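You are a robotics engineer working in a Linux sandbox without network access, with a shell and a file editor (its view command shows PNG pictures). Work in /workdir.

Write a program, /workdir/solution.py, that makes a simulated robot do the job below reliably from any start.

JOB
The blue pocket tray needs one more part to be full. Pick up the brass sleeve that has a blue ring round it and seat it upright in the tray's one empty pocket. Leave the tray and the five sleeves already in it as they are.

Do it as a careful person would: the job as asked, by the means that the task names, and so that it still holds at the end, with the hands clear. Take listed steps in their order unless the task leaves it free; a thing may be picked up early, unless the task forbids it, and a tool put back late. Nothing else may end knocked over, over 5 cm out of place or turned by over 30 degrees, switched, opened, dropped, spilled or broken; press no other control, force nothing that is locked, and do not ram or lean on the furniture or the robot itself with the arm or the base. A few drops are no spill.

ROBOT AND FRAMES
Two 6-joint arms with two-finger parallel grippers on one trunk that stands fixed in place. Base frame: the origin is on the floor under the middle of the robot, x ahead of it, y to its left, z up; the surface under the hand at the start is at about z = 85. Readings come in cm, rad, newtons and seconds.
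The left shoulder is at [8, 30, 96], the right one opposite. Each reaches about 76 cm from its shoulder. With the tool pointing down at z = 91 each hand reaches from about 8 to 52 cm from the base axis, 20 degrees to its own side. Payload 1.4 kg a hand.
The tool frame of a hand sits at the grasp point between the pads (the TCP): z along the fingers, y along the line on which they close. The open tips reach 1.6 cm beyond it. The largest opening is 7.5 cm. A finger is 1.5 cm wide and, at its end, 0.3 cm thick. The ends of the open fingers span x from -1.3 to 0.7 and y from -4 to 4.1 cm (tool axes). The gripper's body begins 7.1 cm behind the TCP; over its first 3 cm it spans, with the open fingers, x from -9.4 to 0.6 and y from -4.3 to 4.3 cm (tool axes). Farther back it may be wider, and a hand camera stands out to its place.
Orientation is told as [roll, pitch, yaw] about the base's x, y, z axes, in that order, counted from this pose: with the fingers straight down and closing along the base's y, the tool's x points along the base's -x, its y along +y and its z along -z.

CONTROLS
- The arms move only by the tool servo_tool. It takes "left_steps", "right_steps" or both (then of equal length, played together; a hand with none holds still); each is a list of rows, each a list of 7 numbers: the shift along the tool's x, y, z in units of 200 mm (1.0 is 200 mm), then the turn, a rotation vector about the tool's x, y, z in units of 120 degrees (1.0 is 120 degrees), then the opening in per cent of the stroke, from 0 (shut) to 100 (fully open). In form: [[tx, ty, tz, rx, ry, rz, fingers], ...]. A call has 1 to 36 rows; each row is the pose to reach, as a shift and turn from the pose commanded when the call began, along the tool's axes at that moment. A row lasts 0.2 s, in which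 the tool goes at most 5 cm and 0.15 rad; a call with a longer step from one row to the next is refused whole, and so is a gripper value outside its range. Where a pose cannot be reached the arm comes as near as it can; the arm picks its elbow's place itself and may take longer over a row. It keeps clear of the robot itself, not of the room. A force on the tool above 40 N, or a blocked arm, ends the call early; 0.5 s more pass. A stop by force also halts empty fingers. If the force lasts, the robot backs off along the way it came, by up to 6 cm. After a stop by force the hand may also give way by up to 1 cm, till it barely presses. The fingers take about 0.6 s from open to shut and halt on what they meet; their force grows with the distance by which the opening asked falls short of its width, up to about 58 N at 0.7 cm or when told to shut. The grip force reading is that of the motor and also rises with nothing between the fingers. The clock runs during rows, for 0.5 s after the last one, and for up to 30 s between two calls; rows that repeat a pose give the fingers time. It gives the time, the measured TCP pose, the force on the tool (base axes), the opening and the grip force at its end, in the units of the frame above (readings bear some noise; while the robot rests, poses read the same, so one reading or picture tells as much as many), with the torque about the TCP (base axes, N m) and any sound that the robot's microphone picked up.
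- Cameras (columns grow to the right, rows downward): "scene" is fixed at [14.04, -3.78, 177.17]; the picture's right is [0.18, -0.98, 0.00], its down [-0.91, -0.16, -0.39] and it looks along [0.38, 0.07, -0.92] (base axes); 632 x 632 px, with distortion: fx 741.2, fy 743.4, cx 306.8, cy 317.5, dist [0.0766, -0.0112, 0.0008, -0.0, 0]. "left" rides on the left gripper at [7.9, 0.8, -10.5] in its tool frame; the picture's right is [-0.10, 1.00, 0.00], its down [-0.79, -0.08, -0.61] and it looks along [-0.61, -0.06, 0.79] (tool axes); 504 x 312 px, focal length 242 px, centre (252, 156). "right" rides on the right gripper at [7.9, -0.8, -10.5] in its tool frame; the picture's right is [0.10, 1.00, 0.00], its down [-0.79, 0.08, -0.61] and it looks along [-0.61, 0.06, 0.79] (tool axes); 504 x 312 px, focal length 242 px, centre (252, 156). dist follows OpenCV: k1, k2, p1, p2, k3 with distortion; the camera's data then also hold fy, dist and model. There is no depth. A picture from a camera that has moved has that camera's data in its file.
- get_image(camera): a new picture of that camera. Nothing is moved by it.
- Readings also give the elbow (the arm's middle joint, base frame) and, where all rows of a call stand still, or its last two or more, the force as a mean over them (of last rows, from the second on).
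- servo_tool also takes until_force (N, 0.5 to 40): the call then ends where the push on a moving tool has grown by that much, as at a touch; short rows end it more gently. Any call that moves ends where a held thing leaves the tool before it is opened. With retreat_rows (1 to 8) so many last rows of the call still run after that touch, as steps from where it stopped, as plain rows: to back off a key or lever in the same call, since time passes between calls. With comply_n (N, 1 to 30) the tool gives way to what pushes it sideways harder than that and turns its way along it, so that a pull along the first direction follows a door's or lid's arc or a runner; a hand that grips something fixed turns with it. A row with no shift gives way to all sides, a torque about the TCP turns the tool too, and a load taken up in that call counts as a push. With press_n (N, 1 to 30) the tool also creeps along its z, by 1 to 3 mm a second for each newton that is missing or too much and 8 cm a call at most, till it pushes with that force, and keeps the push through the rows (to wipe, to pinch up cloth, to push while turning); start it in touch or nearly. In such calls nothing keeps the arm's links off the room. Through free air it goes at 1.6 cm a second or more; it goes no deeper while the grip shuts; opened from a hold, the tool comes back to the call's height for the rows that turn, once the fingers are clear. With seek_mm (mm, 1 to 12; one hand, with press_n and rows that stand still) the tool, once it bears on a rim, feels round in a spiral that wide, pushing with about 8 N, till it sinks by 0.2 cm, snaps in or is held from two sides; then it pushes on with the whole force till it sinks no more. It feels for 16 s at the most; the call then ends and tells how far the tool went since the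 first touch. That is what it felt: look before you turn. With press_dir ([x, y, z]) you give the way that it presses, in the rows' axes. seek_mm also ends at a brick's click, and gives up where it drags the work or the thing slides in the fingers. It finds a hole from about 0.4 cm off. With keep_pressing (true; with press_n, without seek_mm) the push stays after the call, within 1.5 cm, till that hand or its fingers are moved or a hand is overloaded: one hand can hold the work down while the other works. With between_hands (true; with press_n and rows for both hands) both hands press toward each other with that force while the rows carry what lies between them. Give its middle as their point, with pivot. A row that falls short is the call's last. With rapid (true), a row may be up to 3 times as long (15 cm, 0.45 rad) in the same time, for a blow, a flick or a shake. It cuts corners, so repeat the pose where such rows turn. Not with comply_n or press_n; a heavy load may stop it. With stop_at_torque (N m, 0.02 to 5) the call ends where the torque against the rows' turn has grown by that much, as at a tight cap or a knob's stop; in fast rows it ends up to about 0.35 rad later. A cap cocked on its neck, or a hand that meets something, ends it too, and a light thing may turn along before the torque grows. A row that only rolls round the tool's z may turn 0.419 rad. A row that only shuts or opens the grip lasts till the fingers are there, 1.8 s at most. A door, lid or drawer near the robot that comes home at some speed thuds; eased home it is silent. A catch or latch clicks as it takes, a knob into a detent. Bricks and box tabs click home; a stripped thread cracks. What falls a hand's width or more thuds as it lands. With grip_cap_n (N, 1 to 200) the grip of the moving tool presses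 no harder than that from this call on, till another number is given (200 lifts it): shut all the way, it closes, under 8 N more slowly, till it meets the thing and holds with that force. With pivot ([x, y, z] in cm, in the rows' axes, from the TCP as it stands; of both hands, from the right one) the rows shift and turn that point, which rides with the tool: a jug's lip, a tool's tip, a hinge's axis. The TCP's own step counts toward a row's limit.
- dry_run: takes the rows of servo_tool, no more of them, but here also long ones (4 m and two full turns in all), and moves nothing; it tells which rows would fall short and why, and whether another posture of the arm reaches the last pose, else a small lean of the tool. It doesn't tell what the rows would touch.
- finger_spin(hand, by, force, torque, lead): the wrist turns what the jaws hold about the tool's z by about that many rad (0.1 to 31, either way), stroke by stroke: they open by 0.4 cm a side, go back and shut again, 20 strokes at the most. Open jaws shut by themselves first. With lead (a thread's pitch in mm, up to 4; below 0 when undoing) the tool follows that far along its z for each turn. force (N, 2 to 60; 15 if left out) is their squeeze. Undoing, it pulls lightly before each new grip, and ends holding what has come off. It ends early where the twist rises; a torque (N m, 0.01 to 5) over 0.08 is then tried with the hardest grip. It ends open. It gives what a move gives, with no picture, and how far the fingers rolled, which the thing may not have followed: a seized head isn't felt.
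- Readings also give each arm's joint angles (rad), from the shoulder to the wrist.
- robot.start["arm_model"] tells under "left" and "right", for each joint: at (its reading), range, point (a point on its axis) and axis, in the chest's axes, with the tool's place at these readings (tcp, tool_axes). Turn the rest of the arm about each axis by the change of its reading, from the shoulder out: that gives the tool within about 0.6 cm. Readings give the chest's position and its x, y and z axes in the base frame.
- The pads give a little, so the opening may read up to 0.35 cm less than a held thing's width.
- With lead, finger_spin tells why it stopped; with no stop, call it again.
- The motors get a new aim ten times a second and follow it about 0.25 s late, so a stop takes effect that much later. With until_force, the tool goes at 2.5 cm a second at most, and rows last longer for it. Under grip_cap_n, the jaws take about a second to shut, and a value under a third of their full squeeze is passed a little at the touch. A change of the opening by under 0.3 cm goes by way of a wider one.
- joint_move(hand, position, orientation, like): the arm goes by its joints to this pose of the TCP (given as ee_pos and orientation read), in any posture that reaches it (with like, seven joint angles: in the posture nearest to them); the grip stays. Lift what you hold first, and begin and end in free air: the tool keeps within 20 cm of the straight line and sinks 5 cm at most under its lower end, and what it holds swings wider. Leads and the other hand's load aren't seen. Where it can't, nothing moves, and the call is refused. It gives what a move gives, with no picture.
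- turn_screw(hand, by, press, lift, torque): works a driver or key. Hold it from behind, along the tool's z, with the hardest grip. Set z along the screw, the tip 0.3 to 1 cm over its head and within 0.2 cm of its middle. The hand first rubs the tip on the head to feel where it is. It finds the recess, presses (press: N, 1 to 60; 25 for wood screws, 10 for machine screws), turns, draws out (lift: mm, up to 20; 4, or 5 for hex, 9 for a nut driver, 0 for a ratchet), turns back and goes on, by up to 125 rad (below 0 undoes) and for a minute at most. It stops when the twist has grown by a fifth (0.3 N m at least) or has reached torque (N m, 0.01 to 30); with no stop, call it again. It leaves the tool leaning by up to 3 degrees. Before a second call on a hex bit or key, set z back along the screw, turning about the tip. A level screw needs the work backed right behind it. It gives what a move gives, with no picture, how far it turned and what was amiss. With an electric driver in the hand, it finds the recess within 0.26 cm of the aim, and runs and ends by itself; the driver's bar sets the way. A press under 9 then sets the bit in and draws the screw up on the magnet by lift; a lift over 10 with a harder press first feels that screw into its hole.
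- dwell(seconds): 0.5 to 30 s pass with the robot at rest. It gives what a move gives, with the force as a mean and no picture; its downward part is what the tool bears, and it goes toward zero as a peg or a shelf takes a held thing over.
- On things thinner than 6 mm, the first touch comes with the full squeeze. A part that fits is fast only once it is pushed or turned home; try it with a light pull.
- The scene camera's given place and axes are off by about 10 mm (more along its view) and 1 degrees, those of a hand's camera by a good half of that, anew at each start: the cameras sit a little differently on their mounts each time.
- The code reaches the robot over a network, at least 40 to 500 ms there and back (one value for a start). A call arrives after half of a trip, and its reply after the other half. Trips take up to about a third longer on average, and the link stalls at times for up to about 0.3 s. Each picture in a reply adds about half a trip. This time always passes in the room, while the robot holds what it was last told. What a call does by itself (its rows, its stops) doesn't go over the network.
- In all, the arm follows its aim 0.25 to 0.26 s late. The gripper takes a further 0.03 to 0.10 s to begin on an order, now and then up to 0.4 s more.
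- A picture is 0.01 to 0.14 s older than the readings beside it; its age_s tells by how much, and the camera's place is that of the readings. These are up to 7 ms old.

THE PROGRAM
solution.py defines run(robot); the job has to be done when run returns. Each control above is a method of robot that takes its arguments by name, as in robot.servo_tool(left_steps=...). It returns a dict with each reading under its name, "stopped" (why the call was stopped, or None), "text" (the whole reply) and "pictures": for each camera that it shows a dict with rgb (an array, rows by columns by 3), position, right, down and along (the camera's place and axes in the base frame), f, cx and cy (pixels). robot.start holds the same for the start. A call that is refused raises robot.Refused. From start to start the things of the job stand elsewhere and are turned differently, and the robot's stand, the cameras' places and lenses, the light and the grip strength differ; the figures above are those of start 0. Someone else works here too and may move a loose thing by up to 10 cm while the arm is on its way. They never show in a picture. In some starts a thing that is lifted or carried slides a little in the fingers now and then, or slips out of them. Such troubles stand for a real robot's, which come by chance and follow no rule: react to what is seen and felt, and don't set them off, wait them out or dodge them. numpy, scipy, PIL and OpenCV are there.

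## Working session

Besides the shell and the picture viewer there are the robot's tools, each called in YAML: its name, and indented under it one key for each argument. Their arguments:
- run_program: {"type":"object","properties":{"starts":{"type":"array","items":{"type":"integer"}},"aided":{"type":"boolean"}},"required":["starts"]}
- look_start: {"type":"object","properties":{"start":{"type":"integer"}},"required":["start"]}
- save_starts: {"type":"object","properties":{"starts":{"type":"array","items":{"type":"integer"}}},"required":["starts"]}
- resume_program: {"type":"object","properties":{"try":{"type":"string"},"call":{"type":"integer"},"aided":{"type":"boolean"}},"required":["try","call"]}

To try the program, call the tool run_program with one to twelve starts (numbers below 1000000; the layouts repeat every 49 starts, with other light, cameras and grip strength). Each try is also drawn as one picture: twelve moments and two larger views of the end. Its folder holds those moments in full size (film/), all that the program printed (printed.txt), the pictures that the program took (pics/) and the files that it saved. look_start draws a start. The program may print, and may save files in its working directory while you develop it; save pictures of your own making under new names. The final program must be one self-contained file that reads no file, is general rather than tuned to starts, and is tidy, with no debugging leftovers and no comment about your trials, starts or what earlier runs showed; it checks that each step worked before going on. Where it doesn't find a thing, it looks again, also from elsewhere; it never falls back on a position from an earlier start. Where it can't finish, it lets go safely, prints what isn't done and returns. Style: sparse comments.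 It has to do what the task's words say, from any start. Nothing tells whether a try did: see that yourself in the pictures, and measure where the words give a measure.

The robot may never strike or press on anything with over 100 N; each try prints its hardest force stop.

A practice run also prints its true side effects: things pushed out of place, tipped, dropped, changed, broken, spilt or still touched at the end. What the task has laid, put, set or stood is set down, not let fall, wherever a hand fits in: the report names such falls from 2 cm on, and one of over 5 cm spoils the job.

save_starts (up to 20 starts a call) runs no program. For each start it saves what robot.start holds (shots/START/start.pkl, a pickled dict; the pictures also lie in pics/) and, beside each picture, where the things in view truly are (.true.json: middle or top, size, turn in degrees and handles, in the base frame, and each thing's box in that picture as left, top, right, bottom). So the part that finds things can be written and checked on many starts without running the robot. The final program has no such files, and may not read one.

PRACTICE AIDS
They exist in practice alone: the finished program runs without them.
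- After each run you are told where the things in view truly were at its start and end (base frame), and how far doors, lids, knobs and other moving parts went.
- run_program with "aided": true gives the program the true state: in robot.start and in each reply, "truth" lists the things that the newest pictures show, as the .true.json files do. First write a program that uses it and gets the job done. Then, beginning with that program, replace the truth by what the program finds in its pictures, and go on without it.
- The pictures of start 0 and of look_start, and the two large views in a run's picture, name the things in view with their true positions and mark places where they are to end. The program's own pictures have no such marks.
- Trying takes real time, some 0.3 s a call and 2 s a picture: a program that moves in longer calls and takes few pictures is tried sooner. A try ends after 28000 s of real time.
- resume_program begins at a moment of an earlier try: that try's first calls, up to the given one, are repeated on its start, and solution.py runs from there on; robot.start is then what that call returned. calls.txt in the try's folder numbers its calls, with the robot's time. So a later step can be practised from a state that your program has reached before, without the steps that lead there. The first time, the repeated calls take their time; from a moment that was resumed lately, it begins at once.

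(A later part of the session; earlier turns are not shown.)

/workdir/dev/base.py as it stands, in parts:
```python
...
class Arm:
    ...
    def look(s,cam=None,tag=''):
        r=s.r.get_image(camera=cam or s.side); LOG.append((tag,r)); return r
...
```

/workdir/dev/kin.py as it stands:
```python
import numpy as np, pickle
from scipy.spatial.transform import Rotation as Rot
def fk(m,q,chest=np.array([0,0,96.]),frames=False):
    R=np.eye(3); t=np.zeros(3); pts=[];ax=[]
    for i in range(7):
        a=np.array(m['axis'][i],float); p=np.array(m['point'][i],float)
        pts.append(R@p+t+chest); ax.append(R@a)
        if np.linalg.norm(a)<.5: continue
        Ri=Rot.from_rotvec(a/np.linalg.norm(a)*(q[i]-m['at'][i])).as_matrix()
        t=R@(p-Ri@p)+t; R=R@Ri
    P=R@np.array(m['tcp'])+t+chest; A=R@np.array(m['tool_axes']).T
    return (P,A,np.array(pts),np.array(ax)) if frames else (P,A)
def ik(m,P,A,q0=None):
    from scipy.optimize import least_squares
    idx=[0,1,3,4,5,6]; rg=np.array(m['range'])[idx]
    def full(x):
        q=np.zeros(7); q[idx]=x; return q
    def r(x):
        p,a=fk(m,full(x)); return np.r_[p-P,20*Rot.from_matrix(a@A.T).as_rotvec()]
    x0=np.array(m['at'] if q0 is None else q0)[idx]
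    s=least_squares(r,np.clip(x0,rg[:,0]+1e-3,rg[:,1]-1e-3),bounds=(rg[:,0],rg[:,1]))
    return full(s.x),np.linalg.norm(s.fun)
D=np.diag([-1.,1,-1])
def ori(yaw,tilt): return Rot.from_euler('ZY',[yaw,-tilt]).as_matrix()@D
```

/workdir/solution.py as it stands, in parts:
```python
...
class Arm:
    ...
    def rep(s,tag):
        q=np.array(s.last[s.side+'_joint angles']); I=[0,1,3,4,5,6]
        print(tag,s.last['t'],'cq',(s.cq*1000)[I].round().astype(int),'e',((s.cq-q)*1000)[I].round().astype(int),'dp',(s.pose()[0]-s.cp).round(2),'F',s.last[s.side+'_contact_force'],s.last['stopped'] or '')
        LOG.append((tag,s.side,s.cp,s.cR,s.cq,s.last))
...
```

View /workdir/dev/v.png

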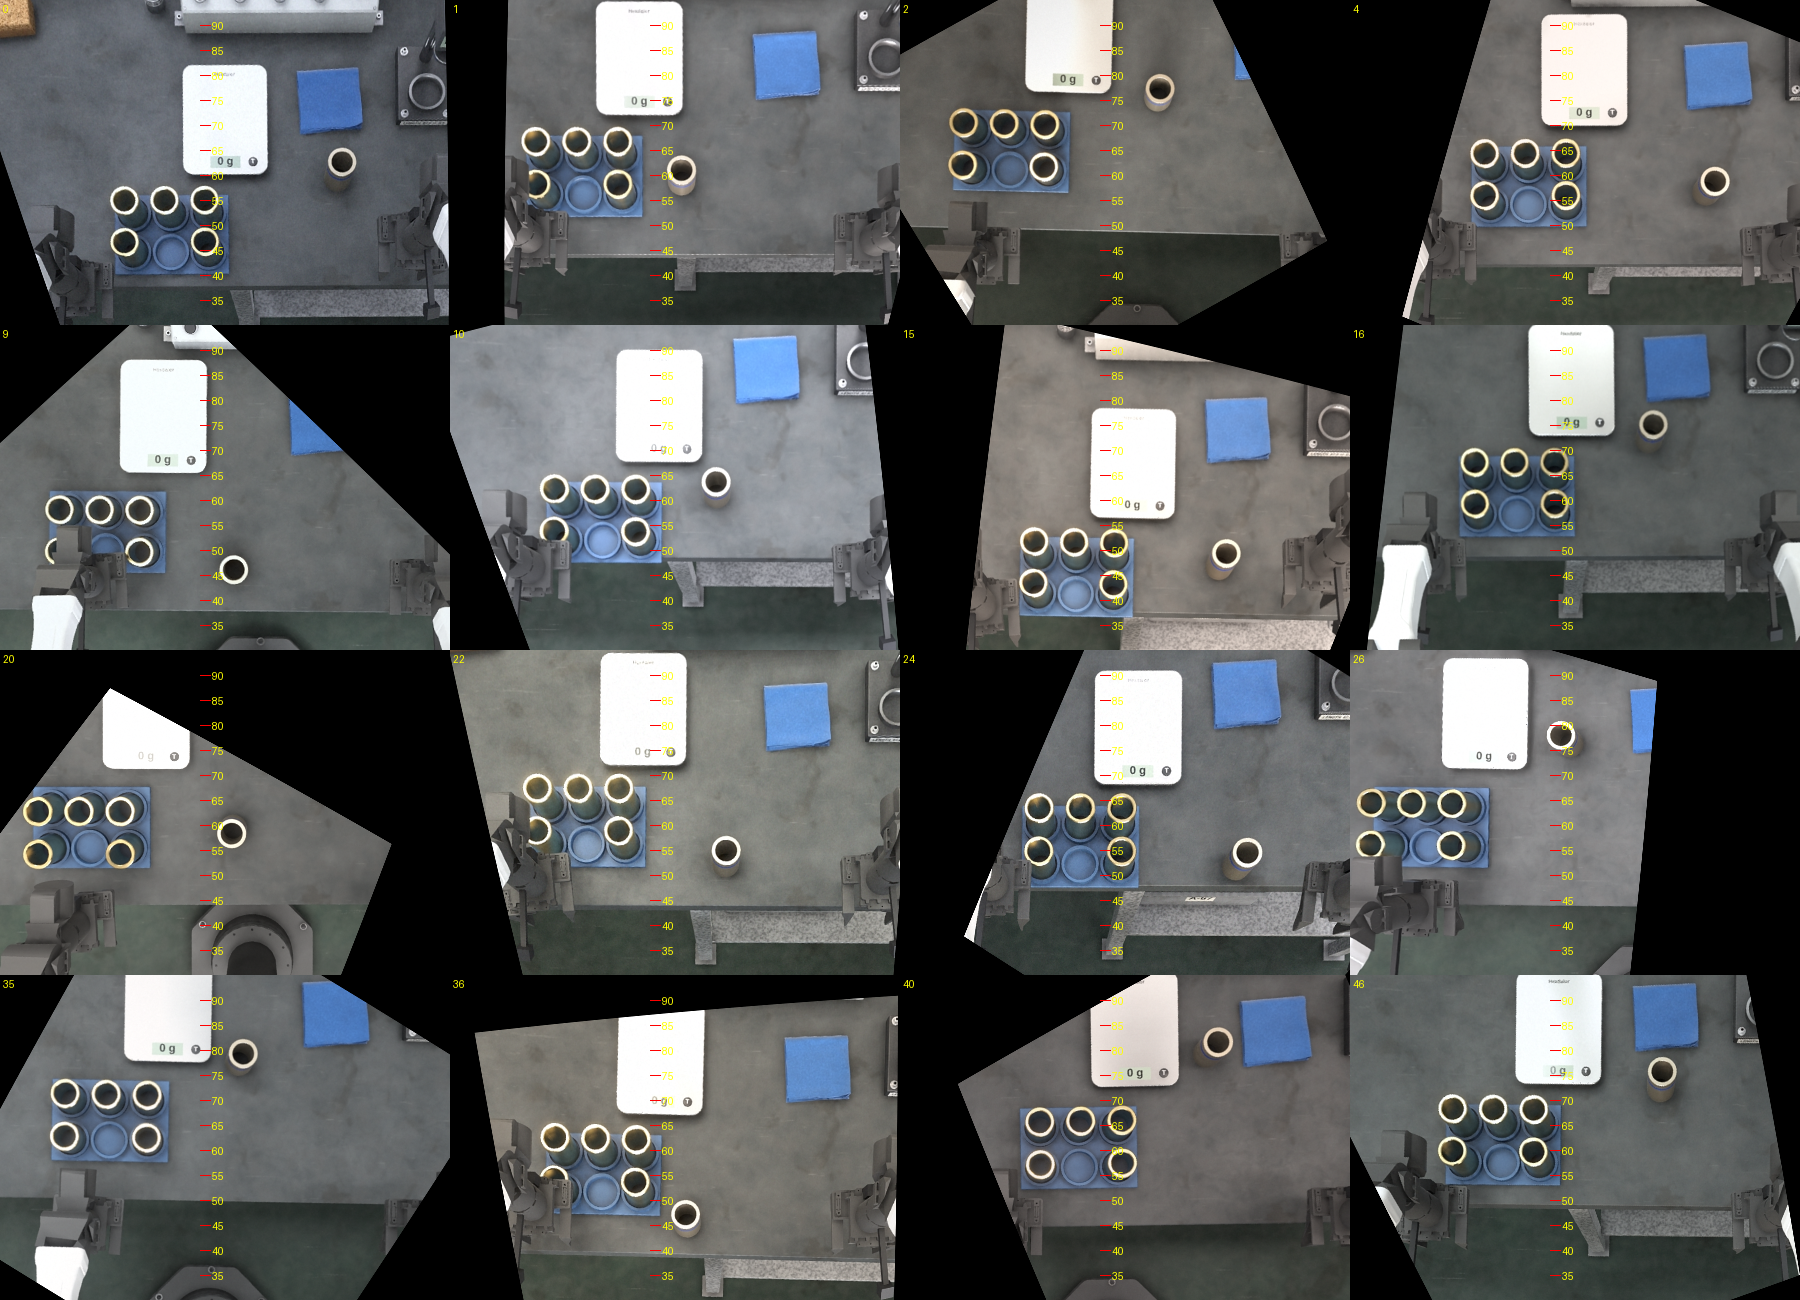

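```bash
cd /workdir; python3 - <<'E'
import pickle,sys,numpy as np
sys.path.insert(0,'dev')
from kin import *
L=pickle.load(open('runs/005_start1/log.pkl','rb'))
for tag,r in L:
    n=[x['centre'] for x in r['truth'] if x['name'].startswith('turned') and abs(x['centre'][1]-30.4)<1 and x['centre'][0]<58]
    b=[(x['centre'],x['tilt']) for x in r['truth'] if x['name'].startswith('blue')]
    print(tag,r.get('t'),r.get('left_ee_pos'),n,b)
m,L=pickle.load(open('runs/006_start9/log.pkl','rb'))
E=[]
for tag,side,cp,cR,cq,r in L:
    p,A=fk(m['left'],r['left_joint angles']); R=Rot.from_euler('xyz',r['left_orientation']).as_matrix()@D
    E.append(np.r_[p-r['left_ee_pos'],np.degrees(Rot.from_matrix(A@R.T).as_rotvec())])
print(np.mean(E,0).round(3),np.std(E,0).round(3),np.abs(E).max(0).round(3))
E
```

```text
up 1.8 [39.74, 30.35, 100.68] [[55.1, 30.4, 88.9]] [([58.0, 3.7, 88.2], 0)]
up None None [[55.1, 30.4, 88.9]] [([58.0, 3.7, 88.2], 0)]
hover 4.9 [50.84, 7.36, 100.05] [[55.1, 30.4, 88.9]] [([58.0, 3.7, 88.2], 0)]
hover None None [[55.1, 30.4, 88.9]] [([58.0, 3.7, 88.2], 0)]
hover None None [[55.1, 30.4, 88.9]] [([58.0, 3.7, 88.2], 0)]
low 6.8 [51.0, 7.3, 92.58] [[55.1, 30.4, 88.9]] [([58.0, 3.7, 88.2], 0)]
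low None None [[55.1, 30.4, 88.9]] [([58.0, 3.7, 88.2], 0)]
pre 8.1 [53.11, 6.23, 89.87] [[55.1, 30.4, 88.9]] [([58.0, 3.7, 88.2], 0)]
pre 9.1 [53.72, 5.84, 90.66] [[55.1, 30.4, 88.9]] [([58.0, 3.7, 88.2], 0)]
pre None None [[55.1, 30.4, 88.9]] [([58.0, 3.7, 88.2], 0)]
pre None None [[55.1, 30.4, 88.9]] [([58.0, 3.7, 88.2], 0)]
at 11.2 [58.07, 3.68, 89.72] [[55.1, 30.4, 88.9]] [([58.0, 3.7, 88.2], 0)]
at 12.1 [58.04, 3.67, 89.47] [[55.1, 30.4, 88.9]] [([58.0, 3.7, 88.2], 0)]
at None None [[55.1, 30.4, 88.9]] [([58.0, 3.7, 88.2], 0)]
shut 13.8 [57.94, 3.5, 89.45] [[55.1, 30.4, 88.9]] [([58.1, 3.9, 88.2], 0)]
shut None None [[55.1, 30.4, 88.9]] [([58.1, 3.9, 88.2], 0)]
shut None None [[55.1, 30.4, 88.9]] [([58.1, 3.9, 88.2], 0)]
lift 15.7 [56.57, 4.29, 89.73] [[55.1, 30.4, 88.9]] [([56.6, 4.7, 88.4], 5)]
lift None None [[55.1, 30.4, 88.9]] [([56.6, 4.7, 88.4], 5)]
lift2 18.0 [57.58, 4.1, 99.15] [[55.1, 30.4, 88.9]] [([57.6, 4.5, 97.6], 1)]
lift2 None None [[55.1, 30.4, 88.9]] [([57.6, 4.5, 97.6], 1)]
over 21.6 [54.89, 22.42, 97.53] [[55.1, 30.4, 88.9]] [([54.8, 22.4, 96.3], 2)]
over None None [[55.1, 30.4, 88.9]] [([54.8, 22.4, 96.3], 2)]
over None None [[55.1, 30.4, 88.9]] [([54.8, 22.4, 96.3], 2)]
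over2 23.2 [55.1, 22.69, 94.99] [[55.1, 30.4, 88.9]] [([55.0, 22.7, 93.7], 0)]
over2 None None [[55.1, 30.4, 88.9]] [([55.0, 22.7, 93.7], 0)]
over3 24.7 [55.3, 22.83, 93.08] [[55.1, 30.4, 88.9]] [([55.3, 22.8, 91.9], 1)]
over3 25.9 [55.3, 22.94, 92.64] [[55.1, 30.4, 88.9]] [([55.3, 23.0, 91.5], 1)]
over3 None None [[55.1, 30.4, 88.9]] [([55.3, 23.0, 91.5], 1)]
over3 None None [[55.1, 30.4, 88.9]] [([55.3, 23.0, 91.5], 1)]
fix 27.2 [55.01, 22.93, 92.41] [[55.1, 30.4, 88.9]] [([55.0, 23.0, 91.2], 1)]
fix None None [[55.1, 30.4, 88.9]] [([55.0, 23.0, 91.2], 1)]
fix 28.3 [55.01, 22.89, 92.34] [[55.1, 30.4, 88.9]] [([55.0, 23.0, 91.2], 1)]
fix None None [[55.1, 30.4, 88.9]] [([55.0, 23.0, 91.2], 1)]
fix 29.4 [54.98, 22.83, 92.18] [[55.1, 30.4, 88.9]] [([55.0, 23.0, 91.0], 0)]
fix None None [[55.1, 30.4, 88.9]] [([55.0, 23.0, 91.0], 0)]
down 32.0 [55.81, 22.74, 90.87] [[55.1, 30.4, 88.9]] [([55.8, 22.9, 89.7], 2)]
down None None [[55.1, 30.4, 88.9]] [([55.8, 22.9, 89.7], 2)]
open 33.7 [57.01, 22.55, 92.06] [[55.2, 30.6, 88.9]] [([55.2, 22.9, 88.8], 0)]
open None None [[55.2, 30.6, 88.9]] [([55.2, 22.9, 88.8], 0)]
back 36.2 [52.24, 23.23, 95.98] [[55.2, 30.6, 88.9]] [([55.2, 22.9, 88.8], 0)]
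back None None [[55.2, 30.6, 88.9]] [([55.2, 22.9, 88.8], 0)]
[ 0.007  0.001  0.006  0.004 -0.016  0.008] [0.024 0.025 0.033 0.047 0.064 0.058] [0.067 0.061 0.08  0.141 0.151 0.156]
```

```bash
cd /workdir; cat > dev/p1_motion.py <<'E'
import numpy as np
import cv2
from scipy.spatial.transform import Rotation as Rot

UP = np.array([0., 0., 1.])
DOWN = np.diag([-1., 1., -1.])
JOINTS = [0, 1, 3, 4, 5, 6]
SAG = np.array([0, .63, .70, 3.4, 3.4, 3.4]) * 1e-3      # rad per cm of lever, under the sleeve's weight
FRICTION = np.array([4.5, 12, 9.5, 6.5, 6, 4.5]) * 1e-3  # rad by which a moving joint trails
ELBOW_MIN = .36
OPENING = 7.5


class Trouble(Exception):
    """A step did not work; the job starts over from a new look."""


def unit(v):
    return v / np.linalg.norm(v, axis=-1, keepdims=True)


def flat(v):
    return np.array([v[0], v[1], 0.])


def turn(w):
    return cv2.Rodrigues(np.asarray(w, float))[0]


def rotvec(R):
    return Rot.from_matrix(R).as_rotvec()


def tool_axes(yaw, tilt):
    return turn(yaw * UP) @ turn([0, -tilt, 0]) @ DOWN


class Arm:
    """Moves one soft arm, commanding it ahead of its sag and friction."""

    def __init__(self, robot, side):
        self.robot, self.side, self.reading = robot, side, robot.start
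        model = robot.start['arm_model'][side]
        chest = np.array(robot.start['chest position'])
        axes = np.array(robot.start['chest axes']).T
        self.zero = np.array(model['at'])[JOINTS]
        self.points = np.array(model['point'])[JOINTS] @ axes.T + chest
        self.axes = unit(np.array(model['axis'])[JOINTS] @ axes.T)
        self.tcp0 = axes @ model['tcp'] + chest
        self.tool0 = Rot.from_matrix(axes @ np.array(model['tool_axes']).T).as_matrix()
        self.low, self.high = (np.array(model['range'])[JOINTS] + [.05, -.05]).T
        self.low[2] = ELBOW_MIN
        self.base = flat(self.points[0])
        self.command = self.pose
        self.bias = np.zeros((2, 6))
        self.load, self.width = 0., OPENING

    @property
    def q(self):
        return np.array(self.reading[self.side + '_joint angles'])[JOINTS]

    @property
    def pose(self):
        R = Rot.from_euler('xyz', self.reading[self.side + '_orientation']).as_matrix() @ DOWN
        return np.array(self.reading[self.side + '_ee_pos']), R

    @property
    def gap(self):
        return self.reading[self.side + '_grip_width']

    def forward(self, q):
        R, t, points, axes = np.eye(3), np.zeros(3), [], []
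        for point, axis, angle in zip(self.points, self.axes, q - self.zero):
            points.append(R @ point + t)
            axes.append(R @ axis)
            R = R @ turn(axis * angle)
            t = points[-1] - R @ point
        p = R @ self.tcp0 + t
        return p, R @ self.tool0, np.hstack([np.cross(axes, p - np.array(points)), axes]).T

    def inverse(self, p, R, q=None):
        """Joint angles that come nearest to a pose, and how far off they leave it (cm)."""
        q = np.clip(self.q if q is None else q, self.low, self.high)
        weight = np.array([1, 1, 1, 20, 20, 20.])
        for _ in range(25):
            here, axes, J = self.forward(q)
            miss = weight * np.r_[p - here, rotvec(R @ axes.T)]
            J = weight[:, None] * J
            for _ in range(2):
                step = np.linalg.solve(J.T @ J + .1 * np.eye(6), J.T @ miss)
                J = J * ~((q <= self.low) & (step < 0) | (q >= self.high) & (step > 0))
            if np.abs(step).max() < 1e-4:
                break
            q = np.clip(q + step * min(1, .3 / np.abs(step).max()), self.low, self.high)
        return q, np.linalg.norm(miss)

    def bearing(self, p):
        return np.arctan2(p[1] - self.base[1], p[0] - self.base[0])

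    def move(self, *poses, step=2.5, load=None, width=None, hold=1):
        """Go through the poses in straight lines, taking up or giving off load on the way."""
        path, last = [], self.pose
        for p, R in poses:
            shift, w = p - last[0], rotvec(R @ last[1].T)
            n = int(np.ceil(max(np.linalg.norm(shift) / step, np.linalg.norm(w) / .09, 1)))
            path += [(last[0] + shift * k / n, turn(w * k / n) @ last[1]) for k in range(1, n + 1)]
            last = p, R
        if load is None:
            load = self.load
        path = path or [last]
        path += path[-1:] * (int(np.ceil(4 * abs(load - self.load))) - len(path))
        start = q = self.q
        way, commands = np.zeros(6), []
        for k, pose in enumerate(path):
            before, q = q, self.inverse(*pose, q)[0]
            way = np.clip(way + (q - before) / .002, -1, 1)
            share = self.load + np.clip(load - self.load, -(k + 1) / 4, (k + 1) / 4)
            lead = share * (SAG * self.forward(q)[2][2] + self.bias[1]) + self.bias[0]
            commands.append(self.forward(q + lead + FRICTION * way)[:2])
        steady = load == self.load and load in (0, 1)
        self.load = load
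        self.play(commands + commands[-1:] * hold, width)
        if steady:
            self.bias[int(load)] += .4 * np.clip(q - self.q, -.015, .015)

    def fingers(self, width):
        self.play([self.command] * 4, width)

    def play(self, commands, width=None):
        if width is not None:
            self.width = width
        dense, last = [], self.command
        for p, R in commands:
            shift, w = p - last[0], rotvec(R @ last[1].T)
            n = int(max(np.linalg.norm(shift) / 4.5, np.linalg.norm(w) / .14)) + 1
            dense += [(last[0] + shift * k / n, turn(w * k / n) @ last[1]) for k in range(1, n + 1)]
            last = p, R
        for first in range(0, len(dense), 36):
            p0, R0 = self.command
            part = dense[first:first + 36]
            rows = [np.r_[R0.T @ (p - p0) / 20, rotvec(R0.T @ R) / np.radians(120),
                          100 * self.width / OPENING].tolist() for p, R in part]
            self.reading = self.robot.servo_tool(**{self.side + '_steps': rows})
            self.command = part[-1]
            if self.reading['stopped']:
                self.command = self.pose
                raise Trouble(self.reading['stopped'])
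E
cat > dev/aided.py <<'E'

import pickle
LOG=[]
def thing(rep,name):
    return [x for x in rep['truth'] if x['name'].endswith(name)][0]
def snap(a,tag,cam=None):
    r=a.robot.get_image(camera=cam or a.side)
    s=[x for x in r['truth'] if x['name'].startswith('blue')]
    p,R=a.pose
    print(tag,a.side,a.reading['t'],p,'w',a.gap,[(x['centre'],x['tilt'],(R.T@(x['centre']-p)).round(1).tolist()) for x in s],'bias',(a.bias*1e3).round().astype(int).tolist())
    LOG.append((tag,a.side,a.reading,r))
    if s: snap.c=np.array(s[0]['centre']); snap.tilt=s[0]['tilt']
    return snap.c
def mv(a,p,R,**k):
    a.move((p,R),**k); print('   err',(a.pose[0]-p).round(2))
def best(a,c):
    for tilt in range(35,72,1):
        R=tool_axes(a.bearing(c),np.radians(tilt)); h=unit(flat(R[:,2]))
        g=c+[0,0,1.5+.02*(tilt-35)]-h*np.clip((tilt-45)*.05,0,1.2)
        if a.inverse(g+h*(.7 if tilt<62 else 0),R)[1]<.1: break
    return tilt,g,R,h
def pick(a,c):
    tilt,g,R,h=best(a,c); print('tilt',tilt)
    p,R0=a.pose
    a.move((np.r_[p[:2],101],R0),(g-9*h+[0,0,8],R),width=7.5); c2=snap(a,'hover')
    for k in range(2):
        if np.linalg.norm(c2-c)<1: break
        print('MOVED',c2-c); c=c2; tilt,g,R,h=best(a,c); a.move((g-9*h+[0,0,8],R)); c2=snap(a,'hover')
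    mv(a,g-5.5*h+[0,0,3],R); c2=snap(a,'pre')
    if np.linalg.norm(c2-c)>1: print('MOVED late',c2-c); raise Trouble('moved')
    mv(a,g-1.5*h+[0,0,1],R,step=1.2); snap(a,'near')
    mv(a,g,R,step=.6); c2=snap(a,'at')
    if np.linalg.norm(c2-c)>1.5: print('MOVED later',c2-c); raise Trouble('moved')
    a.fingers(0); snap(a,'shut')
    p,R=a.pose
    mv(a,p+[0,0,3]-h*(1.5 if tilt>55 else 0),R,load=1,step=.6); snap(a,'lift')
    return p,R
def release(a,width):
    p,R=a.pose
    mv(a,p-[0,0,.2],R,load=0); snap(a,'unloaded')
    a.fingers(width); snap(a,'open')
    p,R=a.pose
    a.move((p-5*R[:,2],R),(p-5*R[:,2]+[0,0,5],R),step=1.2); snap(a,'back')
def park(a):
    p,R=a.pose; y=a.base[1]*1.05
    a.move((np.r_[p[:2],max(p[2],99)],R),(np.array([33,y,101]),tool_axes(0,.5)),step=3.5,width=7.5)
def job(robot,L,Rt):
    pk=np.array(thing(robot.start,'middle pocket')['top'])
    park(L); c=snap(L,'park','scene')
    if snap.tilt>20: print('LYING'); return
    tl=best(L,c)[0]; tr=best(Rt,c)[0]
    if tl>43:
        a=L if tl<=tr else Rt
        g,R=pick(a,c)
        s=np.array([pk[0]-1,min(pk[1]-17.5,2),88.2])
        R2=turn((a.bearing(s)-a.bearing(c))*UP)@R; off=R2@R.T@(g-c)
        mv(a,s+off+[0,0,3],R2,step=2); snap(a,'carried')
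        mv(a,s+off-[0,0,.2],R2,step=.6); snap(a,'down')
        release(a,7.5)
        if a is Rt: park(Rt)
        c=snap(L,'staged','scene')
    a=L
    g,R=pick(a,c)
    R2=turn(-a.bearing(c)*UP)@R; off=R2@R.T@(g-c)
    t=pk+[0,0,3.2]+off
    side=t+[-1,-15,0]
    p,R=a.pose
    if np.linalg.norm((p-side)[:2])>6: a.move((np.r_[side[:2]+[0,-2],p[2]],turn(-.5*a.bearing(c)*UP)@R),step=2); p,R=a.pose
    a.move((np.r_[p[:2],t[2]+8.2],R),(t+[-1,0,8.2],R2),step=2); snap(a,'over')
    mv(a,t+[-.5,0,4.5],R2,step=1.2); c=snap(a,'over2')
    for z in (2.8,2.0,1.5,.4,-.2):
        mv(a,a.pose[0]+pk+[0,0,3.2+z]-c,R2,step=.4); c=snap(a,'fix')
    release(a,6.2)
    park(a); snap(a,'end','scene')
def run(robot):
    L,Rt=Arm(robot,'left'),Arm(robot,'right')
    try:
        for k in range(3):
            try: job(robot,L,Rt); break
            except Trouble as e:
                print('TROUBLE',e)
                for a in (L,Rt):
                    snap(a,'trouble')
                    a.load=0; park(a)
                snap(L,'trouble','scene')
    finally: pickle.dump((robot.start,LOG),open('log.pkl','wb'))
E
cat dev/p1_motion.py dev/aided.py > solution.py
```

```text
(no output)
```

run_program:
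  starts: [3,4,8,12]
  aided: true

```text
start 3: the program ran to its end; ended at 58 s after 59 calls; force stops 0; side effects: none; picture: runs/007_start3/film.png
truly, at the start (base frame, cm): blue-ringed brass sleeve middle [64.9, 2.4, 88.2], turned -79.0 degrees; front middle pocket top [55.1, 20.1, 85.6], turned -90.0 degrees; turned brass sleeve middle [55.1, 27.6, 88.9], turned -90.0 degrees; pocket tray middle [59.0, 20.1, 85.8], turned -90.0 degrees; turned brass sleeve middle [62.9, 27.6, 88.9], turned -74.0 degrees; turned brass sleeve middle [55.1, 12.6, 88.9], turned -90.0 degrees; turned brass sleeve middle [62.9, 20.1, 88.9], turned -90.0 degrees; turned brass sleeve middle [62.9, 12.6, 88.9], turned -27.0 degrees; offcut tin middle [76.0, -48.5, 88.0], turned -90.0 degrees; brass offcut middle [76.0, -48.5, 85.7], turned -90.0 degrees; parts scale tare button middle [72.9, 3.6, 86.9], slid to -0.0 (shut 0.0, open 0.2); brass offcut middle [78.0, -48.9, 85.7], turned -82.0 degrees; cleaning cloth middle [81.0, -17.0, 85.3], its own corners [[74.3, -11.1, 85.1], [74.2, -11.7, 85.3], [74.6, -11.6, 85.4], [74.9, -11.2, 85.6]], 27% lying open; gauge plunger middle [81.0, -36.0, 105.2], slid to -0.0 (shut 0.0, open 5.2)
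truly, at the end (base frame, cm): blue-ringed brass sleeve middle [55.2, 20.2, 88.8], turned -54.0 degrees; front middle pocket top [55.1, 20.1, 85.6], turned -90.0 degrees; turned brass sleeve middle [55.1, 27.6, 88.9], turned -90.0 degrees; turned brass sleeve middle [55.1, 12.6, 88.9], turned -90.0 degrees; pocket tray middle [59.0, 20.1, 85.8], turned -90.0 degrees; turned brass sleeve middle [62.9, 27.6, 88.9], turned -74.0 degrees; turned brass sleeve middle [62.9, 20.1, 88.9], turned -90.0 degrees; turned brass sleeve middle [62.9, 12.6, 88.9], turned -27.0 degrees; offcut tin middle [76.0, -48.5, 88.0], turned -90.0 degrees; brass offcut middle [76.0, -48.5, 85.7], turned -90.0 degrees; brass offcut middle [78.0, -48.9, 85.7], turned -82.0 degrees; cleaning cloth middle [81.0, -17.0, 85.3], its own corners [[74.3, -11.1, 85.1], [74.2, -11.7, 85.3], [74.6, -11.6, 85.4], [74.9, -11.2, 85.6]], 27% lying open; gauge plunger middle [81.0, -36.0, 105.2], slid to -0.0 (shut 0.0, open 5.2)
truly, parts that move: parts scale tare button slides from 0 (shut) to 2 (open) mm: -0 at the start, -0 to -0 on the way, -0 at the end; gauge plunger slides from 0 (shut) to 52 (open) mm: -0 at the start, -0 to -0 on the way, -0 at the end; slide back button slides from 0 (shut) to 4 (open) mm: -0 at the start, -0 to -0 on the way, -0 at the end; slide out button slides from 0 (shut) to 4 (open) mm: -0 at the start, -0 to -0 on the way, -0 at the end; ram back button slides from 0 (shut) to 4 (open) mm: -0 at the start, -0 to -0 on the way, -0 at the end; ram out button slides from 0 (shut) to 4 (open) mm: -0 at the start, -0 to -0 on the way, -0 at the end; clamp button slides from 0 (shut) to 4 (open) mm: -0 at the start, -0 to -0 on the way, -0 at the end
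err [ 0.29 -0.02  0.1 ]
pre left 29.3 [49.43  5.03 92.8 ] w 7.51 [([53.9, 2.3, 88.2], 0, [-1.6, -0.2, 6.8])] bias [[1, -2, 0, 3, 1, 0], [-2, -1, 2, -12, 0, -1]]
   err [-0.11 -0.02 -0.02]
near left 31.0 [52.49  3.03 90.68] w 7.51 [([53.9, 2.3, 88.2], 0, [0.1, 0.1, 2.9])] bias [[1, 0, -5, 6, 2, 1], [-2, -1, 2, -12, 0, -1]]
   err [0.04 0.11 0.11]
at left 32.7 [53.94  2.41 89.81] w 7.51 [([53.9, 2.3, 88.2], 0, [0.9, -0.1, 1.3])] bias [[1, 1, -4, 5, 0, 0], [-2, -1, 2, -12, 0, -1]]
shut left 34.4 [53.88  2.3  89.83] w 5.41 [([53.9, 2.4, 88.2], 0, [1.0, 0.1, 1.3])] bias [[1, 1, -4, 5, 0, 0], [-2, -1, 2, -12, 0, -1]]
   err [-0.26  0.13 -0.16]
lift left 36.3 [53.62  2.43 92.67] w 5.41 [([53.6, 2.5, 90.8], 1, [1.1, 0.1, 1.5])] bias [[1, 1, -4, 5, 0, 0], [-2, -1, 2, -12, 0, -1]]
over left 39.5 [53.87 20.3  98.26] w 5.41 [([53.9, 20.3, 96.6], 1, [0.9, -0.0, 1.4])] bias [[1, 1, -4, 5, 0, 0], [-1, -2, -1, -15, -1, -1]]
   err [-0.22  0.01  0.04]
over2 left 41.0 [54.36 20.1  94.97] w 5.41 [([54.4, 20.1, 93.3], 1, [0.9, -0.0, 1.4])] bias [[1, 1, -4, 5, 0, 0], [-1, -3, 4, -21, 1, -1]]
   err [-0.05  0.13 -0.01]
fix left 42.9 [55.01 20.23 93.26] w 5.41 [([55.0, 20.2, 91.7], 1, [0.9, -0.0, 1.3])] bias [[1, 1, -4, 5, 0, 0], [0, -5, 8, -27, -1, -1]]
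   err [-0.15 -0.09 -0.04]
fix left 44.4 [54.96 20.04 92.32] w 5.41 [([55.0, 20.1, 90.7], 1, [0.9, 0.1, 1.4])] bias [[1, 1, -4, 5, 0, 0], [-1, -5, 8, -29, -1, -2]]
   err [-0.15  0.06 -0.21]
fix left 45.7 [54.91 20.1  91.71] w 5.41 [([54.9, 20.2, 90.1], 0, [0.9, 0.1, 1.3])] bias [[1, 1, -4, 5, 0, 0], [-2, -4, 3, -27, -2, -2]]
   err [-0.03  0.01  0.15]
fix left 47.2 [55.08 20.01 90.96] w 5.41 [([55.1, 20.0, 89.4], 1, [0.9, -0.0, 1.3])] bias [[1, 1, -4, 5, 0, 0], [-1, -4, 6, -31, 0, -2]]
   err [0.09 0.11 0.23]
fix left 48.7 [55.17 20.22 90.39] w 5.41 [([55.2, 20.2, 88.8], 0, [0.9, -0.0, 1.3])] bias [[1, 1, -4, 5, 0, 0], [-1, -2, 7, -30, -2, -1]]
   err [-0.04 -0.05  0.04]
unloaded left 50.4 [55.13 20.17 90.23] w 5.41 [([55.2, 20.2, 88.8], 0, [0.8, 0.0, 1.2])] bias [[1, 1, -4, 5, 0, 0], [-1, -2, 7, -30, -2, -1]]
open left 52.5 [55.12 20.12 90.28] w 6.22 [([55.2, 20.2, 88.8], 0, [0.8, 0.1, 1.3])] bias [[1, 1, -4, 5, 0, 0], [-1, -2, 7, -30, -2, -1]]
back left 55.4 [52.23 19.92 99.5 ] w 6.22 [([55.2, 20.2, 88.8], 0, [3.7, 0.2, 10.5])] bias [[0, -1, -1, 2, 0, -1], [-1, -2, 7, -30, -2, -1]]
end left 57.8 [ 33.01  31.47 101.13] w 7.51 [([55.2, 20.2, 88.8], 0, [-13.4, -11.3, 21.5])] bias [[0, 1, -1, 2, 1, -2], [-1, -2, 7, -30, -2, -1]]

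start 4: the program ran to its end; ended at 93 s after 60 calls; force stops 0; side effects: none; picture: runs/007_start4/film.png
truly, at the start (base frame, cm): blue-ringed brass sleeve middle [57.9, -19.8, 88.2], turned 118.0 degrees; front middle pocket top [55.1, 15.4, 85.6], turned -90.0 degrees; turned brass sleeve middle [55.1, 22.9, 88.9], turned -90.0 degrees; turned brass sleeve middle [62.9, 22.9, 88.9], turned -74.0 degrees; pocket tray middle [59.0, 15.4, 85.8], turned -90.0 degrees; turned brass sleeve middle [55.1, 7.9, 88.9], turned -90.0 degrees; turned brass sleeve middle [62.9, 15.4, 88.9], turned -90.0 degrees; turned brass sleeve middle [62.9, 7.9, 88.9], turned -27.0 degrees; cleaning cloth middle [81.0, -22.0, 85.3], its own corners [[74.3, -16.1, 85.1], [74.2, -16.7, 85.3], [74.6, -16.6, 85.4], [74.9, -16.2, 85.6]], 27% lying open; offcut tin middle [76.0, -53.5, 88.0], turned -90.0 degrees; brass offcut middle [76.0, -53.5, 85.7], turned -90.0 degrees; parts scale tare button middle [72.9, -1.1, 86.9], slid to -0.0 (shut 0.0, open 0.2)
truly, at the end (base frame, cm): blue-ringed brass sleeve middle [55.1, 15.3, 88.8], turned 170.0 degrees; front middle pocket top [55.1, 15.4, 85.6], turned -90.0 degrees; turned brass sleeve middle [55.1, 22.9, 88.9], turned -90.0 degrees; turned brass sleeve middle [62.9, 22.9, 88.9], turned -74.0 degrees; pocket tray middle [59.0, 15.4, 85.8], turned -90.0 degrees; turned brass sleeve middle [55.1, 7.9, 88.9], turned -90.0 degrees; turned brass sleeve middle [62.9, 15.4, 88.9], turned -90.0 degrees; turned brass sleeve middle [62.9, 7.9, 88.9], turned -27.0 degrees
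truly, parts that move: parts scale tare button slides from 0 (shut) to 2 (open) mm: -0 at the start, -0 to -0 on the way, -0 at the end; gauge plunger slides from 0 (shut) to 52 (open) mm: -0 at the start, -0 to -0 on the way, -0 at the end; ram out button slides from 0 (shut) to 4 (open) mm: -0 at the start, -0 to -0 on the way, -0 at the end; ram back button slides from 0 (shut) to 4 (open) mm: -0 at the start, -0 to -0 on the way, -0 at the end; slide out button slides from 0 (shut) to 4 (open) mm: -0 at the start, -0 to -0 on the way, -0 at the end; slide back button slides from 0 (shut) to 4 (open) mm: -0 at the start, -0 to -0 on the way, -0 at the end
1], [0, 0, 0, 0, 0, 0]]
   err [-0.    0.08 -0.16]
pre left 48.0 [49.21  1.51 92.54] w 7.49 [([53.8, -1.6, 88.2], 0, [-2.1, -0.1, 6.7])] bias [[-2, 1, -3, 0, -1, -1], [0, 0, 0, 0, 0, 0]]
   err [ 0.05 -0.09  0.12]
near left 50.8 [52.6  -0.86 90.82] w 7.49 [([53.8, -1.6, 88.2], 0, [0.4, 0.1, 3.0])] bias [[-2, 2, -3, 1, 0, -1], [0, 0, 0, 0, 0, 0]]
   err [0.11 0.04 0.11]
at left 53.5 [53.91 -1.56 89.81] w 7.49 [([53.8, -1.6, 88.2], 0, [1.0, -0.1, 1.3])] bias [[-2, 4, -6, 4, -1, -1], [0, 0, 0, 0, 0, 0]]
shut left 56.1 [53.9  -1.65 89.82] w 5.4 [([53.8, -1.4, 88.2], 0, [1.1, 0.2, 1.2])] bias [[-2, 4, -6, 4, -1, -1], [0, 0, 0, 0, 0, 0]]
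   err [-0.26  0.01 -0.26]
lift left 59.0 [53.64 -1.64 92.56] w 5.4 [([53.6, -1.3, 90.8], 1, [1.2, 0.3, 1.3])] bias [[-2, 4, -6, 4, -1, -1], [0, 0, 0, 0, 0, 0]]
over left 63.5 [53.99 15.75 98.05] w 5.4 [([53.9, 15.8, 96.3], 1, [1.0, 0.0, 1.4])] bias [[-2, 4, -6, 4, -1, -1], [3, -4, 1, -6, 3, 2]]
   err [-0.26 -0.11  0.19]
over2 left 65.8 [54.45 15.3  95.11] w 5.4 [([54.4, 15.6, 93.5], 0, [1.0, 0.3, 1.3])] bias [[-2, 4, -6, 4, -1, -1], [1, -2, 2, -12, 3, 2]]
   err [-0.12  0.08  0.01]
fix left 68.9 [55.03 15.18 93.22] w 5.4 [([54.9, 15.4, 91.6], 0, [1.0, 0.2, 1.3])] bias [[-2, 4, -6, 4, -1, -1], [2, -2, 4, -16, 4, 2]]
   err [-0.2   0.04 -0.15]
fix left 71.6 [55.03 15.22 92.27] w 5.4 [([54.9, 15.4, 90.6], 0, [1.1, 0.2, 1.3])] bias [[-2, 4, -6, 4, -1, -1], [2, -2, 1, -17, 4, 3]]
   err [ 0.01 -0.02 -0.03]
fix left 73.8 [55.24 15.2  91.94] w 5.4 [([55.1, 15.3, 90.3], 0, [1.1, 0.1, 1.3])] bias [[-2, 4, -6, 4, -1, -1], [2, -3, 3, -20, 4, 2]]
   err [-0.1  -0.06 -0.02]
fix left 76.2 [55.14 15.24 90.82] w 5.4 [([55.0, 15.3, 89.2], 0, [1.0, 0.1, 1.2])] bias [[-2, 4, -6, 4, -1, -1], [2, -2, 2, -20, 6, 2]]
   err [ 0.01 -0.03  0.17]
fix left 78.5 [55.25 15.31 90.39] w 5.4 [([55.1, 15.3, 88.8], 0, [1.0, -0.0, 1.2])] bias [[-2, 4, -6, 4, -1, -1], [2, 1, 0, -19, 6, 3]]
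   err [-0.04 -0.02  0.03]
unloaded left 81.1 [55.21 15.29 90.22] w 5.4 [([55.1, 15.3, 88.8], 0, [0.9, 0.0, 1.1])] bias [[-2, 4, -6, 4, -1, -1], [2, 1, 0, -19, 6, 3]]
open left 84.5 [55.2  15.2  90.27] w 6.19 [([55.1, 15.3, 88.8], 0, [0.9, 0.1, 1.1])] bias [[-2, 4, -6, 4, -1, -1], [2, 1, 0, -19, 6, 3]]
back left 88.3 [52.37 15.24 99.51] w 6.19 [([55.1, 15.3, 88.8], 0, [4.0, 0.1, 10.3])] bias [[-1, 4, -5, 3, -1, -1], [2, 1, 0, -19, 6, 3]]
end left 91.9 [ 32.98  31.57 101.03] w 7.49 [([55.1, 15.3, 88.8], 0, [-13.5, -16.2, 21.4])] bias [[0, 5, -6, 4, 0, 2], [2, 1, 0, -19, 6, 3]]

start 8: the program ran to its end; ended at 43 s after 37 calls; force stops 0; side effects: none; picture: runs/007_start8/film.png
truly, at the start (base frame, cm): blue-ringed brass sleeve middle [53.1, -13.3, 88.2], turned 168.0 degrees; front middle pocket top [55.1, 19.6, 85.6], turned -90.0 degrees; turned brass sleeve middle [55.1, 27.1, 88.9], turned -90.0 degrees; pocket tray middle [59.0, 19.6, 85.8], turned -90.0 degrees; turned brass sleeve middle [62.9, 27.1, 88.9], turned -74.0 degrees; turned brass sleeve middle [55.1, 12.1, 88.9], turned -90.0 degrees; turned brass sleeve middle [62.9, 19.6, 88.9], turned -90.0 degrees; turned brass sleeve middle [62.9, 12.1, 88.9], turned -27.0 degrees; parts scale tare button middle [72.9, 3.1, 86.9], slid to -0.0 (shut 0.0, open 0.2); cleaning cloth middle [81.0, -17.0, 85.3], its own corners [[74.3, -11.1, 85.1], [74.2, -11.7, 85.3], [74.6, -11.6, 85.4], [74.9, -11.2, 85.6]], 27% lying open
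truly, at the end (base frame, cm): blue-ringed brass sleeve middle [55.3, 19.6, 88.8], turned -153.0 degrees; front middle pocket top [55.1, 19.6, 85.6], turned -90.0 degrees; turned brass sleeve middle [55.1, 27.1, 88.9], turned -90.0 degrees; turned brass sleeve middle [55.1, 12.1, 88.9], turned -90.0 degrees; pocket tray middle [59.0, 19.6, 85.8], turned -90.0 degrees; turned brass sleeve middle [62.9, 27.1, 88.9], turned -74.0 degrees; turned brass sleeve middle [62.9, 19.6, 88.9], turned -90.0 degrees; turned brass sleeve middle [62.9, 12.1, 88.9], turned -27.0 degrees; cleaning cloth middle [81.0, -17.0, 85.3], its own corners [[74.3, -11.1, 85.1], [74.2, -11.7, 85.3], [74.6, -11.6, 85.4], [74.9, -11.2, 85.6]], 27% lying open
truly, parts that move: parts scale tare button slides from 0 (shut) to 2 (open) mm: -0 at the start, -0 to -0 on the way, -0 at the end; gauge plunger slides from 0 (shut) to 52 (open) mm: -0 at the start, -0 to -0 on the way, -0 at the end; ram out button slides from 0 (shut) to 4 (open) mm: -0 at the start, -0 to -0 on the way, -0 at the end; ram back button slides from 0 (shut) to 4 (open) mm: -0 at the start, -0 to -0 on the way, -0 at the end; slide out button slides from 0 (shut) to 4 (open) mm: -0 at the start, -0 to -0 on the way, -0 at the end; slide back button slides from 0 (shut) to 4 (open) mm: -0 at the start, -0 to -0 on the way, -0 at the end
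-3, -1, -1], [0, 0, 0, 0, 0, 0]]
   err [ 0.05  0.16 -0.21]
pre left 9.1 [49.1  -9.42 92.65] w 7.5 [([53.1, -13.3, 88.2], 0, [-1.0, -0.2, 7.1])] bias [[1, -2, 0, 2, -2, -1], [0, 0, 0, 0, 0, 0]]
   err [-0.04 -0.09  0.3 ]
near left 11.0 [ 51.96 -12.37  91.16] w 7.5 [([53.1, -13.3, 88.2], 0, [1.0, 0.1, 3.2])] bias [[0, -2, 2, 2, 1, 0], [0, 0, 0, 0, 0, 0]]
   err [0.03 0.16 0.21]
at left 12.9 [ 53.13 -13.14  90.07] w 7.5 [([53.1, -13.3, 88.2], 0, [1.2, -0.1, 1.4])] bias [[1, 3, -3, 4, 1, 1], [0, 0, 0, 0, 0, 0]]
shut left 14.8 [ 53.08 -13.22  90.09] w 5.33 [([53.4, -12.8, 88.3], 2, [1.3, 0.5, 1.3])] bias [[1, 3, -3, 4, 1, 1], [0, 0, 0, 0, 0, 0]]
   err [-0.51  0.44  0.  ]
lift left 17.1 [ 52.57 -12.78  93.09] w 5.33 [([52.7, -12.2, 90.6], 3, [1.9, 0.5, 1.6])] bias [[1, 3, -3, 4, 1, 1], [0, 0, 0, 0, 0, 0]]
over left 23.3 [53.73 19.95 98.66] w 5.33 [([54.2, 20.0, 97.1], 2, [0.7, 0.0, 1.5])] bias [[1, 3, -3, 4, 1, 1], [3, -8, 0, -12, -2, 0]]
   err [-0.42 -0.23 -0.27]
over2 left 25.0 [54.11 19.42 94.92] w 5.33 [([54.6, 19.7, 93.4], 2, [0.7, 0.3, 1.5])] bias [[1, 3, -3, 4, 1, 1], [1, -7, -1, -17, 1, 0]]
   err [-0.17 -0.04  0.11]
fix left 27.1 [54.44 19.28 93.23] w 5.33 [([55.0, 19.6, 91.7], 2, [0.6, 0.3, 1.5])] bias [[1, 3, -3, 4, 1, 1], [1, -7, 1, -22, 1, 1]]
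   err [-0.14  0.08  0.09]
fix left 28.8 [54.4  19.36 92.42] w 5.33 [([54.9, 19.7, 90.9], 2, [0.7, 0.3, 1.5])] bias [[1, 3, -3, 4, 1, 1], [1, -6, 4, -28, 3, 2]]
   err [-0.19  0.11 -0.09]
fix left 30.3 [54.41 19.37 91.73] w 5.33 [([54.9, 19.7, 90.2], 2, [0.7, 0.3, 1.5])] bias [[1, 3, -3, 4, 1, 1], [1, -5, 3, -30, 2, 4]]
   err [-0.04 -0.01  0.06]
fix left 31.9 [54.57 19.26 90.79] w 5.33 [([55.1, 19.6, 89.3], 2, [0.6, 0.3, 1.5])] bias [[1, 3, -3, 4, 1, 1], [2, -4, 3, -32, 2, 3]]
   err [ 0.15 -0.01  0.27]
fix left 33.4 [54.72 19.25 90.36] w 5.33 [([55.3, 19.6, 88.9], 2, [0.6, 0.3, 1.5])] bias [[1, 3, -3, 4, 1, 1], [1, -4, 5, -31, -1, 2]]
   err [-0.09  0.02  0.  ]
unloaded left 35.3 [54.63 19.27 90.16] w 5.33 [([55.3, 19.6, 88.8], 2, [0.4, 0.3, 1.5])] bias [[1, 3, -3, 4, 1, 1], [1, -4, 5, -31, -1, 2]]
open left 37.2 [54.67 19.16 89.77] w 6.24 [([55.3, 19.6, 88.8], 0, [0.2, 0.4, 1.1])] bias [[1, 3, -3, 4, 1, 1], [1, -4, 5, -31, -1, 2]]
back left 40.3 [51.19 19.13 98.2 ] w 6.24 [([55.3, 19.6, 88.8], 0, [3.4, 0.3, 9.7])] bias [[1, 3, -6, 5, 0, 0], [1, -4, 5, -31, -1, 2]]
end left 43.0 [ 32.91  31.74 100.98] w 7.5 [([55.3, 19.6, 88.8], 0, [-13.9, -12.1, 21.4])] bias [[4, 3, -7, 5, 1, 5], [1, -4, 5, -31, -1, 2]]

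start 12: the program ran to its end; ended at 38 s after 37 calls; force stops 0; side effects: none; picture: runs/007_start12/film.png
truly, at the start (base frame, cm): blue-ringed brass sleeve middle [56.3, 4.7, 88.2], turned -104.0 degrees; front middle pocket top [55.1, 28.8, 85.6], turned -90.0 degrees; turned brass sleeve middle [55.1, 36.3, 88.9], turned -90.0 degrees; turned brass sleeve middle [55.1, 21.3, 88.9], turned -90.0 degrees; pocket tray middle [59.0, 28.8, 85.8], turned -90.0 degrees; turned brass sleeve middle [62.9, 28.8, 88.9], turned -90.0 degrees; turned brass sleeve middle [62.9, 36.3, 88.9], turned -74.0 degrees; turned brass sleeve middle [62.9, 21.3, 88.9], turned -27.0 degrees; parts scale tare button middle [72.9, 12.3, 86.9], slid to -0.0 (shut 0.0, open 0.2); cleaning cloth middle [81.0, -22.0, 85.3], its own corners [[74.3, -16.1, 85.1], [74.2, -16.7, 85.3], [74.6, -16.6, 85.4], [74.9, -16.2, 85.6]], 27% lying open; offcut tin middle [76.0, -53.5, 88.0], turned -90.0 degrees; parts scale middle [81.5, 17.8, 85.9], turned -90.0 degrees
truly, at the end (base frame, cm): blue-ringed brass sleeve middle [55.2, 28.8, 88.8], turned -73.0 degrees; front middle pocket top [55.1, 28.8, 85.6], turned -90.0 degrees; turned brass sleeve middle [55.1, 36.3, 88.9], turned -90.0 degrees; turned brass sleeve middle [55.1, 21.3, 88.9], turned -90.0 degrees; pocket tray middle [59.0, 28.8, 85.8], turned -90.0 degrees; turned brass sleeve middle [62.9, 28.8, 88.9], turned -90.0 degrees; turned brass sleeve middle [62.9, 36.3, 88.9], turned -74.0 degrees; turned brass sleeve middle [62.9, 21.3, 88.9], turned -27.0 degrees; cleaning cloth middle [81.0, -22.0, 85.3], its own corners [[74.3, -16.1, 85.1], [74.2, -16.7, 85.3], [74.6, -16.6, 85.4], [74.9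, -16.2, 85.6]], 27% lying open; offcut tin middle [76.0, -53.5, 88.0], turned -90.0 degrees
truly, parts that move: parts scale tare button slides from 0 (shut) to 2 (open) mm: -0 at the start, -0 to -0 on the way, -0 at the end; slide back button slides from 0 (shut) to 4 (open) mm: -0 at the start, -0 to -0 on the way, -0 at the end; slide out button slides from 0 (shut) to 4 (open) mm: -0 at the start, -0 to -0 on the way, -0 at the end; ram back button slides from 0 (shut) to 4 (open) mm: -0 at the start, -0 to -0 on the way, -0 at the end
err [ 0.06  0.03 -0.02]
pre left 7.8 [51.45  7.2  92.68] w 7.5 [([56.3, 4.7, 88.2], 0, [-1.9, -0.1, 6.8])] bias [[-2, -3, 6, -3, -1, -1], [0, 0, 0, 0, 0, 0]]
   err [-0.03  0.08 -0.02]
near left 9.5 [54.93  5.45 90.68] w 7.5 [([56.3, 4.7, 88.2], 0, [0.2, -0.1, 2.9])] bias [[-2, -2, 4, -2, -2, -2], [0, 0, 0, 0, 0, 0]]
   err [-0.02  0.02  0.09]
at left 11.2 [56.28  4.72 89.79] w 7.5 [([56.3, 4.7, 88.2], 0, [0.9, -0.0, 1.3])] bias [[-2, -1, 2, 0, -1, -1], [0, 0, 0, 0, 0, 0]]
shut left 12.8 [56.31  4.72 89.81] w 5.41 [([56.3, 4.6, 88.2], 0, [0.9, -0.1, 1.3])] bias [[-2, -1, 2, 0, -1, -1], [0, 0, 0, 0, 0, 0]]
   err [-0.4   0.25 -0.56]
lift left 14.7 [55.91  4.97 92.25] w 5.41 [([55.8, 4.9, 90.4], 2, [1.1, -0.1, 1.5])] bias [[-2, -1, 2, 0, -1, -1], [0, 0, 0, 0, 0, 0]]
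over left 19.8 [53.85 29.1  98.41] w 5.39 [([53.8, 29.0, 96.5], 1, [1.1, -0.1, 1.6])] bias [[-2, -1, 2, 0, -1, -1], [3, -8, 2, -12, 1, 0]]
   err [-0.37 -0.08  0.13]
over2 left 21.3 [54.23 28.74 95.04] w 5.39 [([54.2, 28.9, 93.2], 1, [1.1, 0.2, 1.5])] bias [[-2, -1, 2, 0, -1, -1], [2, -6, 3, -18, 2, 1]]
   err [-0.26 -0.03  0.08]
fix left 23.1 [54.87 28.61 93.52] w 5.39 [([54.8, 28.7, 91.7], 0, [1.1, 0.1, 1.5])] bias [[-2, -1, 2, 0, -1, -1], [2, -4, 3, -23, 1, 0]]
   err [-0.13  0.06  0.02]
fix left 24.6 [55.04 28.77 92.64] w 5.39 [([55.0, 28.7, 90.8], 0, [1.1, -0.1, 1.5])] bias [[-2, -1, 2, 0, -1, -1], [3, -3, 4, -25, 1, 1]]
   err [-0.1   0.    0.03]
fix left 26.0 [55.04 28.87 92.17] w 5.39 [([55.0, 28.7, 90.3], 0, [1.1, -0.2, 1.5])] bias [[-2, -1, 2, 0, -1, -1], [2, -4, 5, -28, 1, 0]]
   err [-0.02  0.01 -0.01]
fix left 27.4 [55.12 28.98 91.06] w 5.39 [([55.1, 28.8, 89.2], 0, [1.1, -0.2, 1.5])] bias [[-2, -1, 2, 0, -1, -1], [2, -5, 6, -29, 2, 0]]
   err [ 0.02 -0.06  0.13]
fix left 28.7 [55.14 28.92 90.59] w 5.39 [([55.2, 28.8, 88.8], 0, [1.0, -0.1, 1.5])] bias [[-2, -1, 2, 0, -1, -1], [2, -4, 6, -28, 1, -1]]
   err [-0.01 -0.01  0.1 ]
unloaded left 30.4 [55.13 28.91 90.49] w 5.39 [([55.2, 28.8, 88.8], 0, [0.9, -0.1, 1.4])] bias [[-2, -1, 2, 0, -1, -1], [2, -4, 6, -28, 1, -1]]
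open left 32.7 [55.13 28.87 90.49] w 6.19 [([55.2, 28.8, 88.8], 0, [0.9, -0.1, 1.4])] bias [[-2, -1, 2, 0, -1, -1], [2, -4, 6, -28, 1, -1]]
back left 35.6 [52.28 28.85 99.49] w 6.19 [([55.2, 28.8, 88.8], 0, [3.8, -0.1, 10.4])] bias [[-2, -2, 1, 1, -1, -1], [2, -4, 6, -28, 1, -1]]
end left 37.9 [ 32.85  31.6  100.98] w 7.49 [([55.2, 28.8, 88.8], 0, [-13.7, -2.9, 21.4])] bias [[0, 1, -2, 2, -1, 0], [2, -4, 6, -28, 1, -1]]
```

```bash
cd /workdir; ls runs dev; grep -h "MOVED\|TROUBLE\|tilt" runs/007_*/printed.txt; sed -i 's/^LOG=\[\]/LOG=[]\n_f=open("trace.txt","w")\nimport builtins\ndef print(*a): builtins.print(*a,file=_f,flush=True)/' dev/aided.py; cat dev/p1_motion.py dev/aided.py > solution.py; python3 -c "import ast;ast.parse(open('/workdir/solution.py').read())"
```

```text
dev:
aided.py
base.py
fing0.py
kin.py
list.py
m0.png
m1.png
m2.png
m3.png
mont.py
p1_motion.py
rect.py
v.png
zoom.py

runs:
002_start1
005_start1
006_start9
007_start12
007_start3
007_start4
007_start8
tilt 35
tilt 46
tilt 35
tilt 35
tilt 35
tilt 43
```

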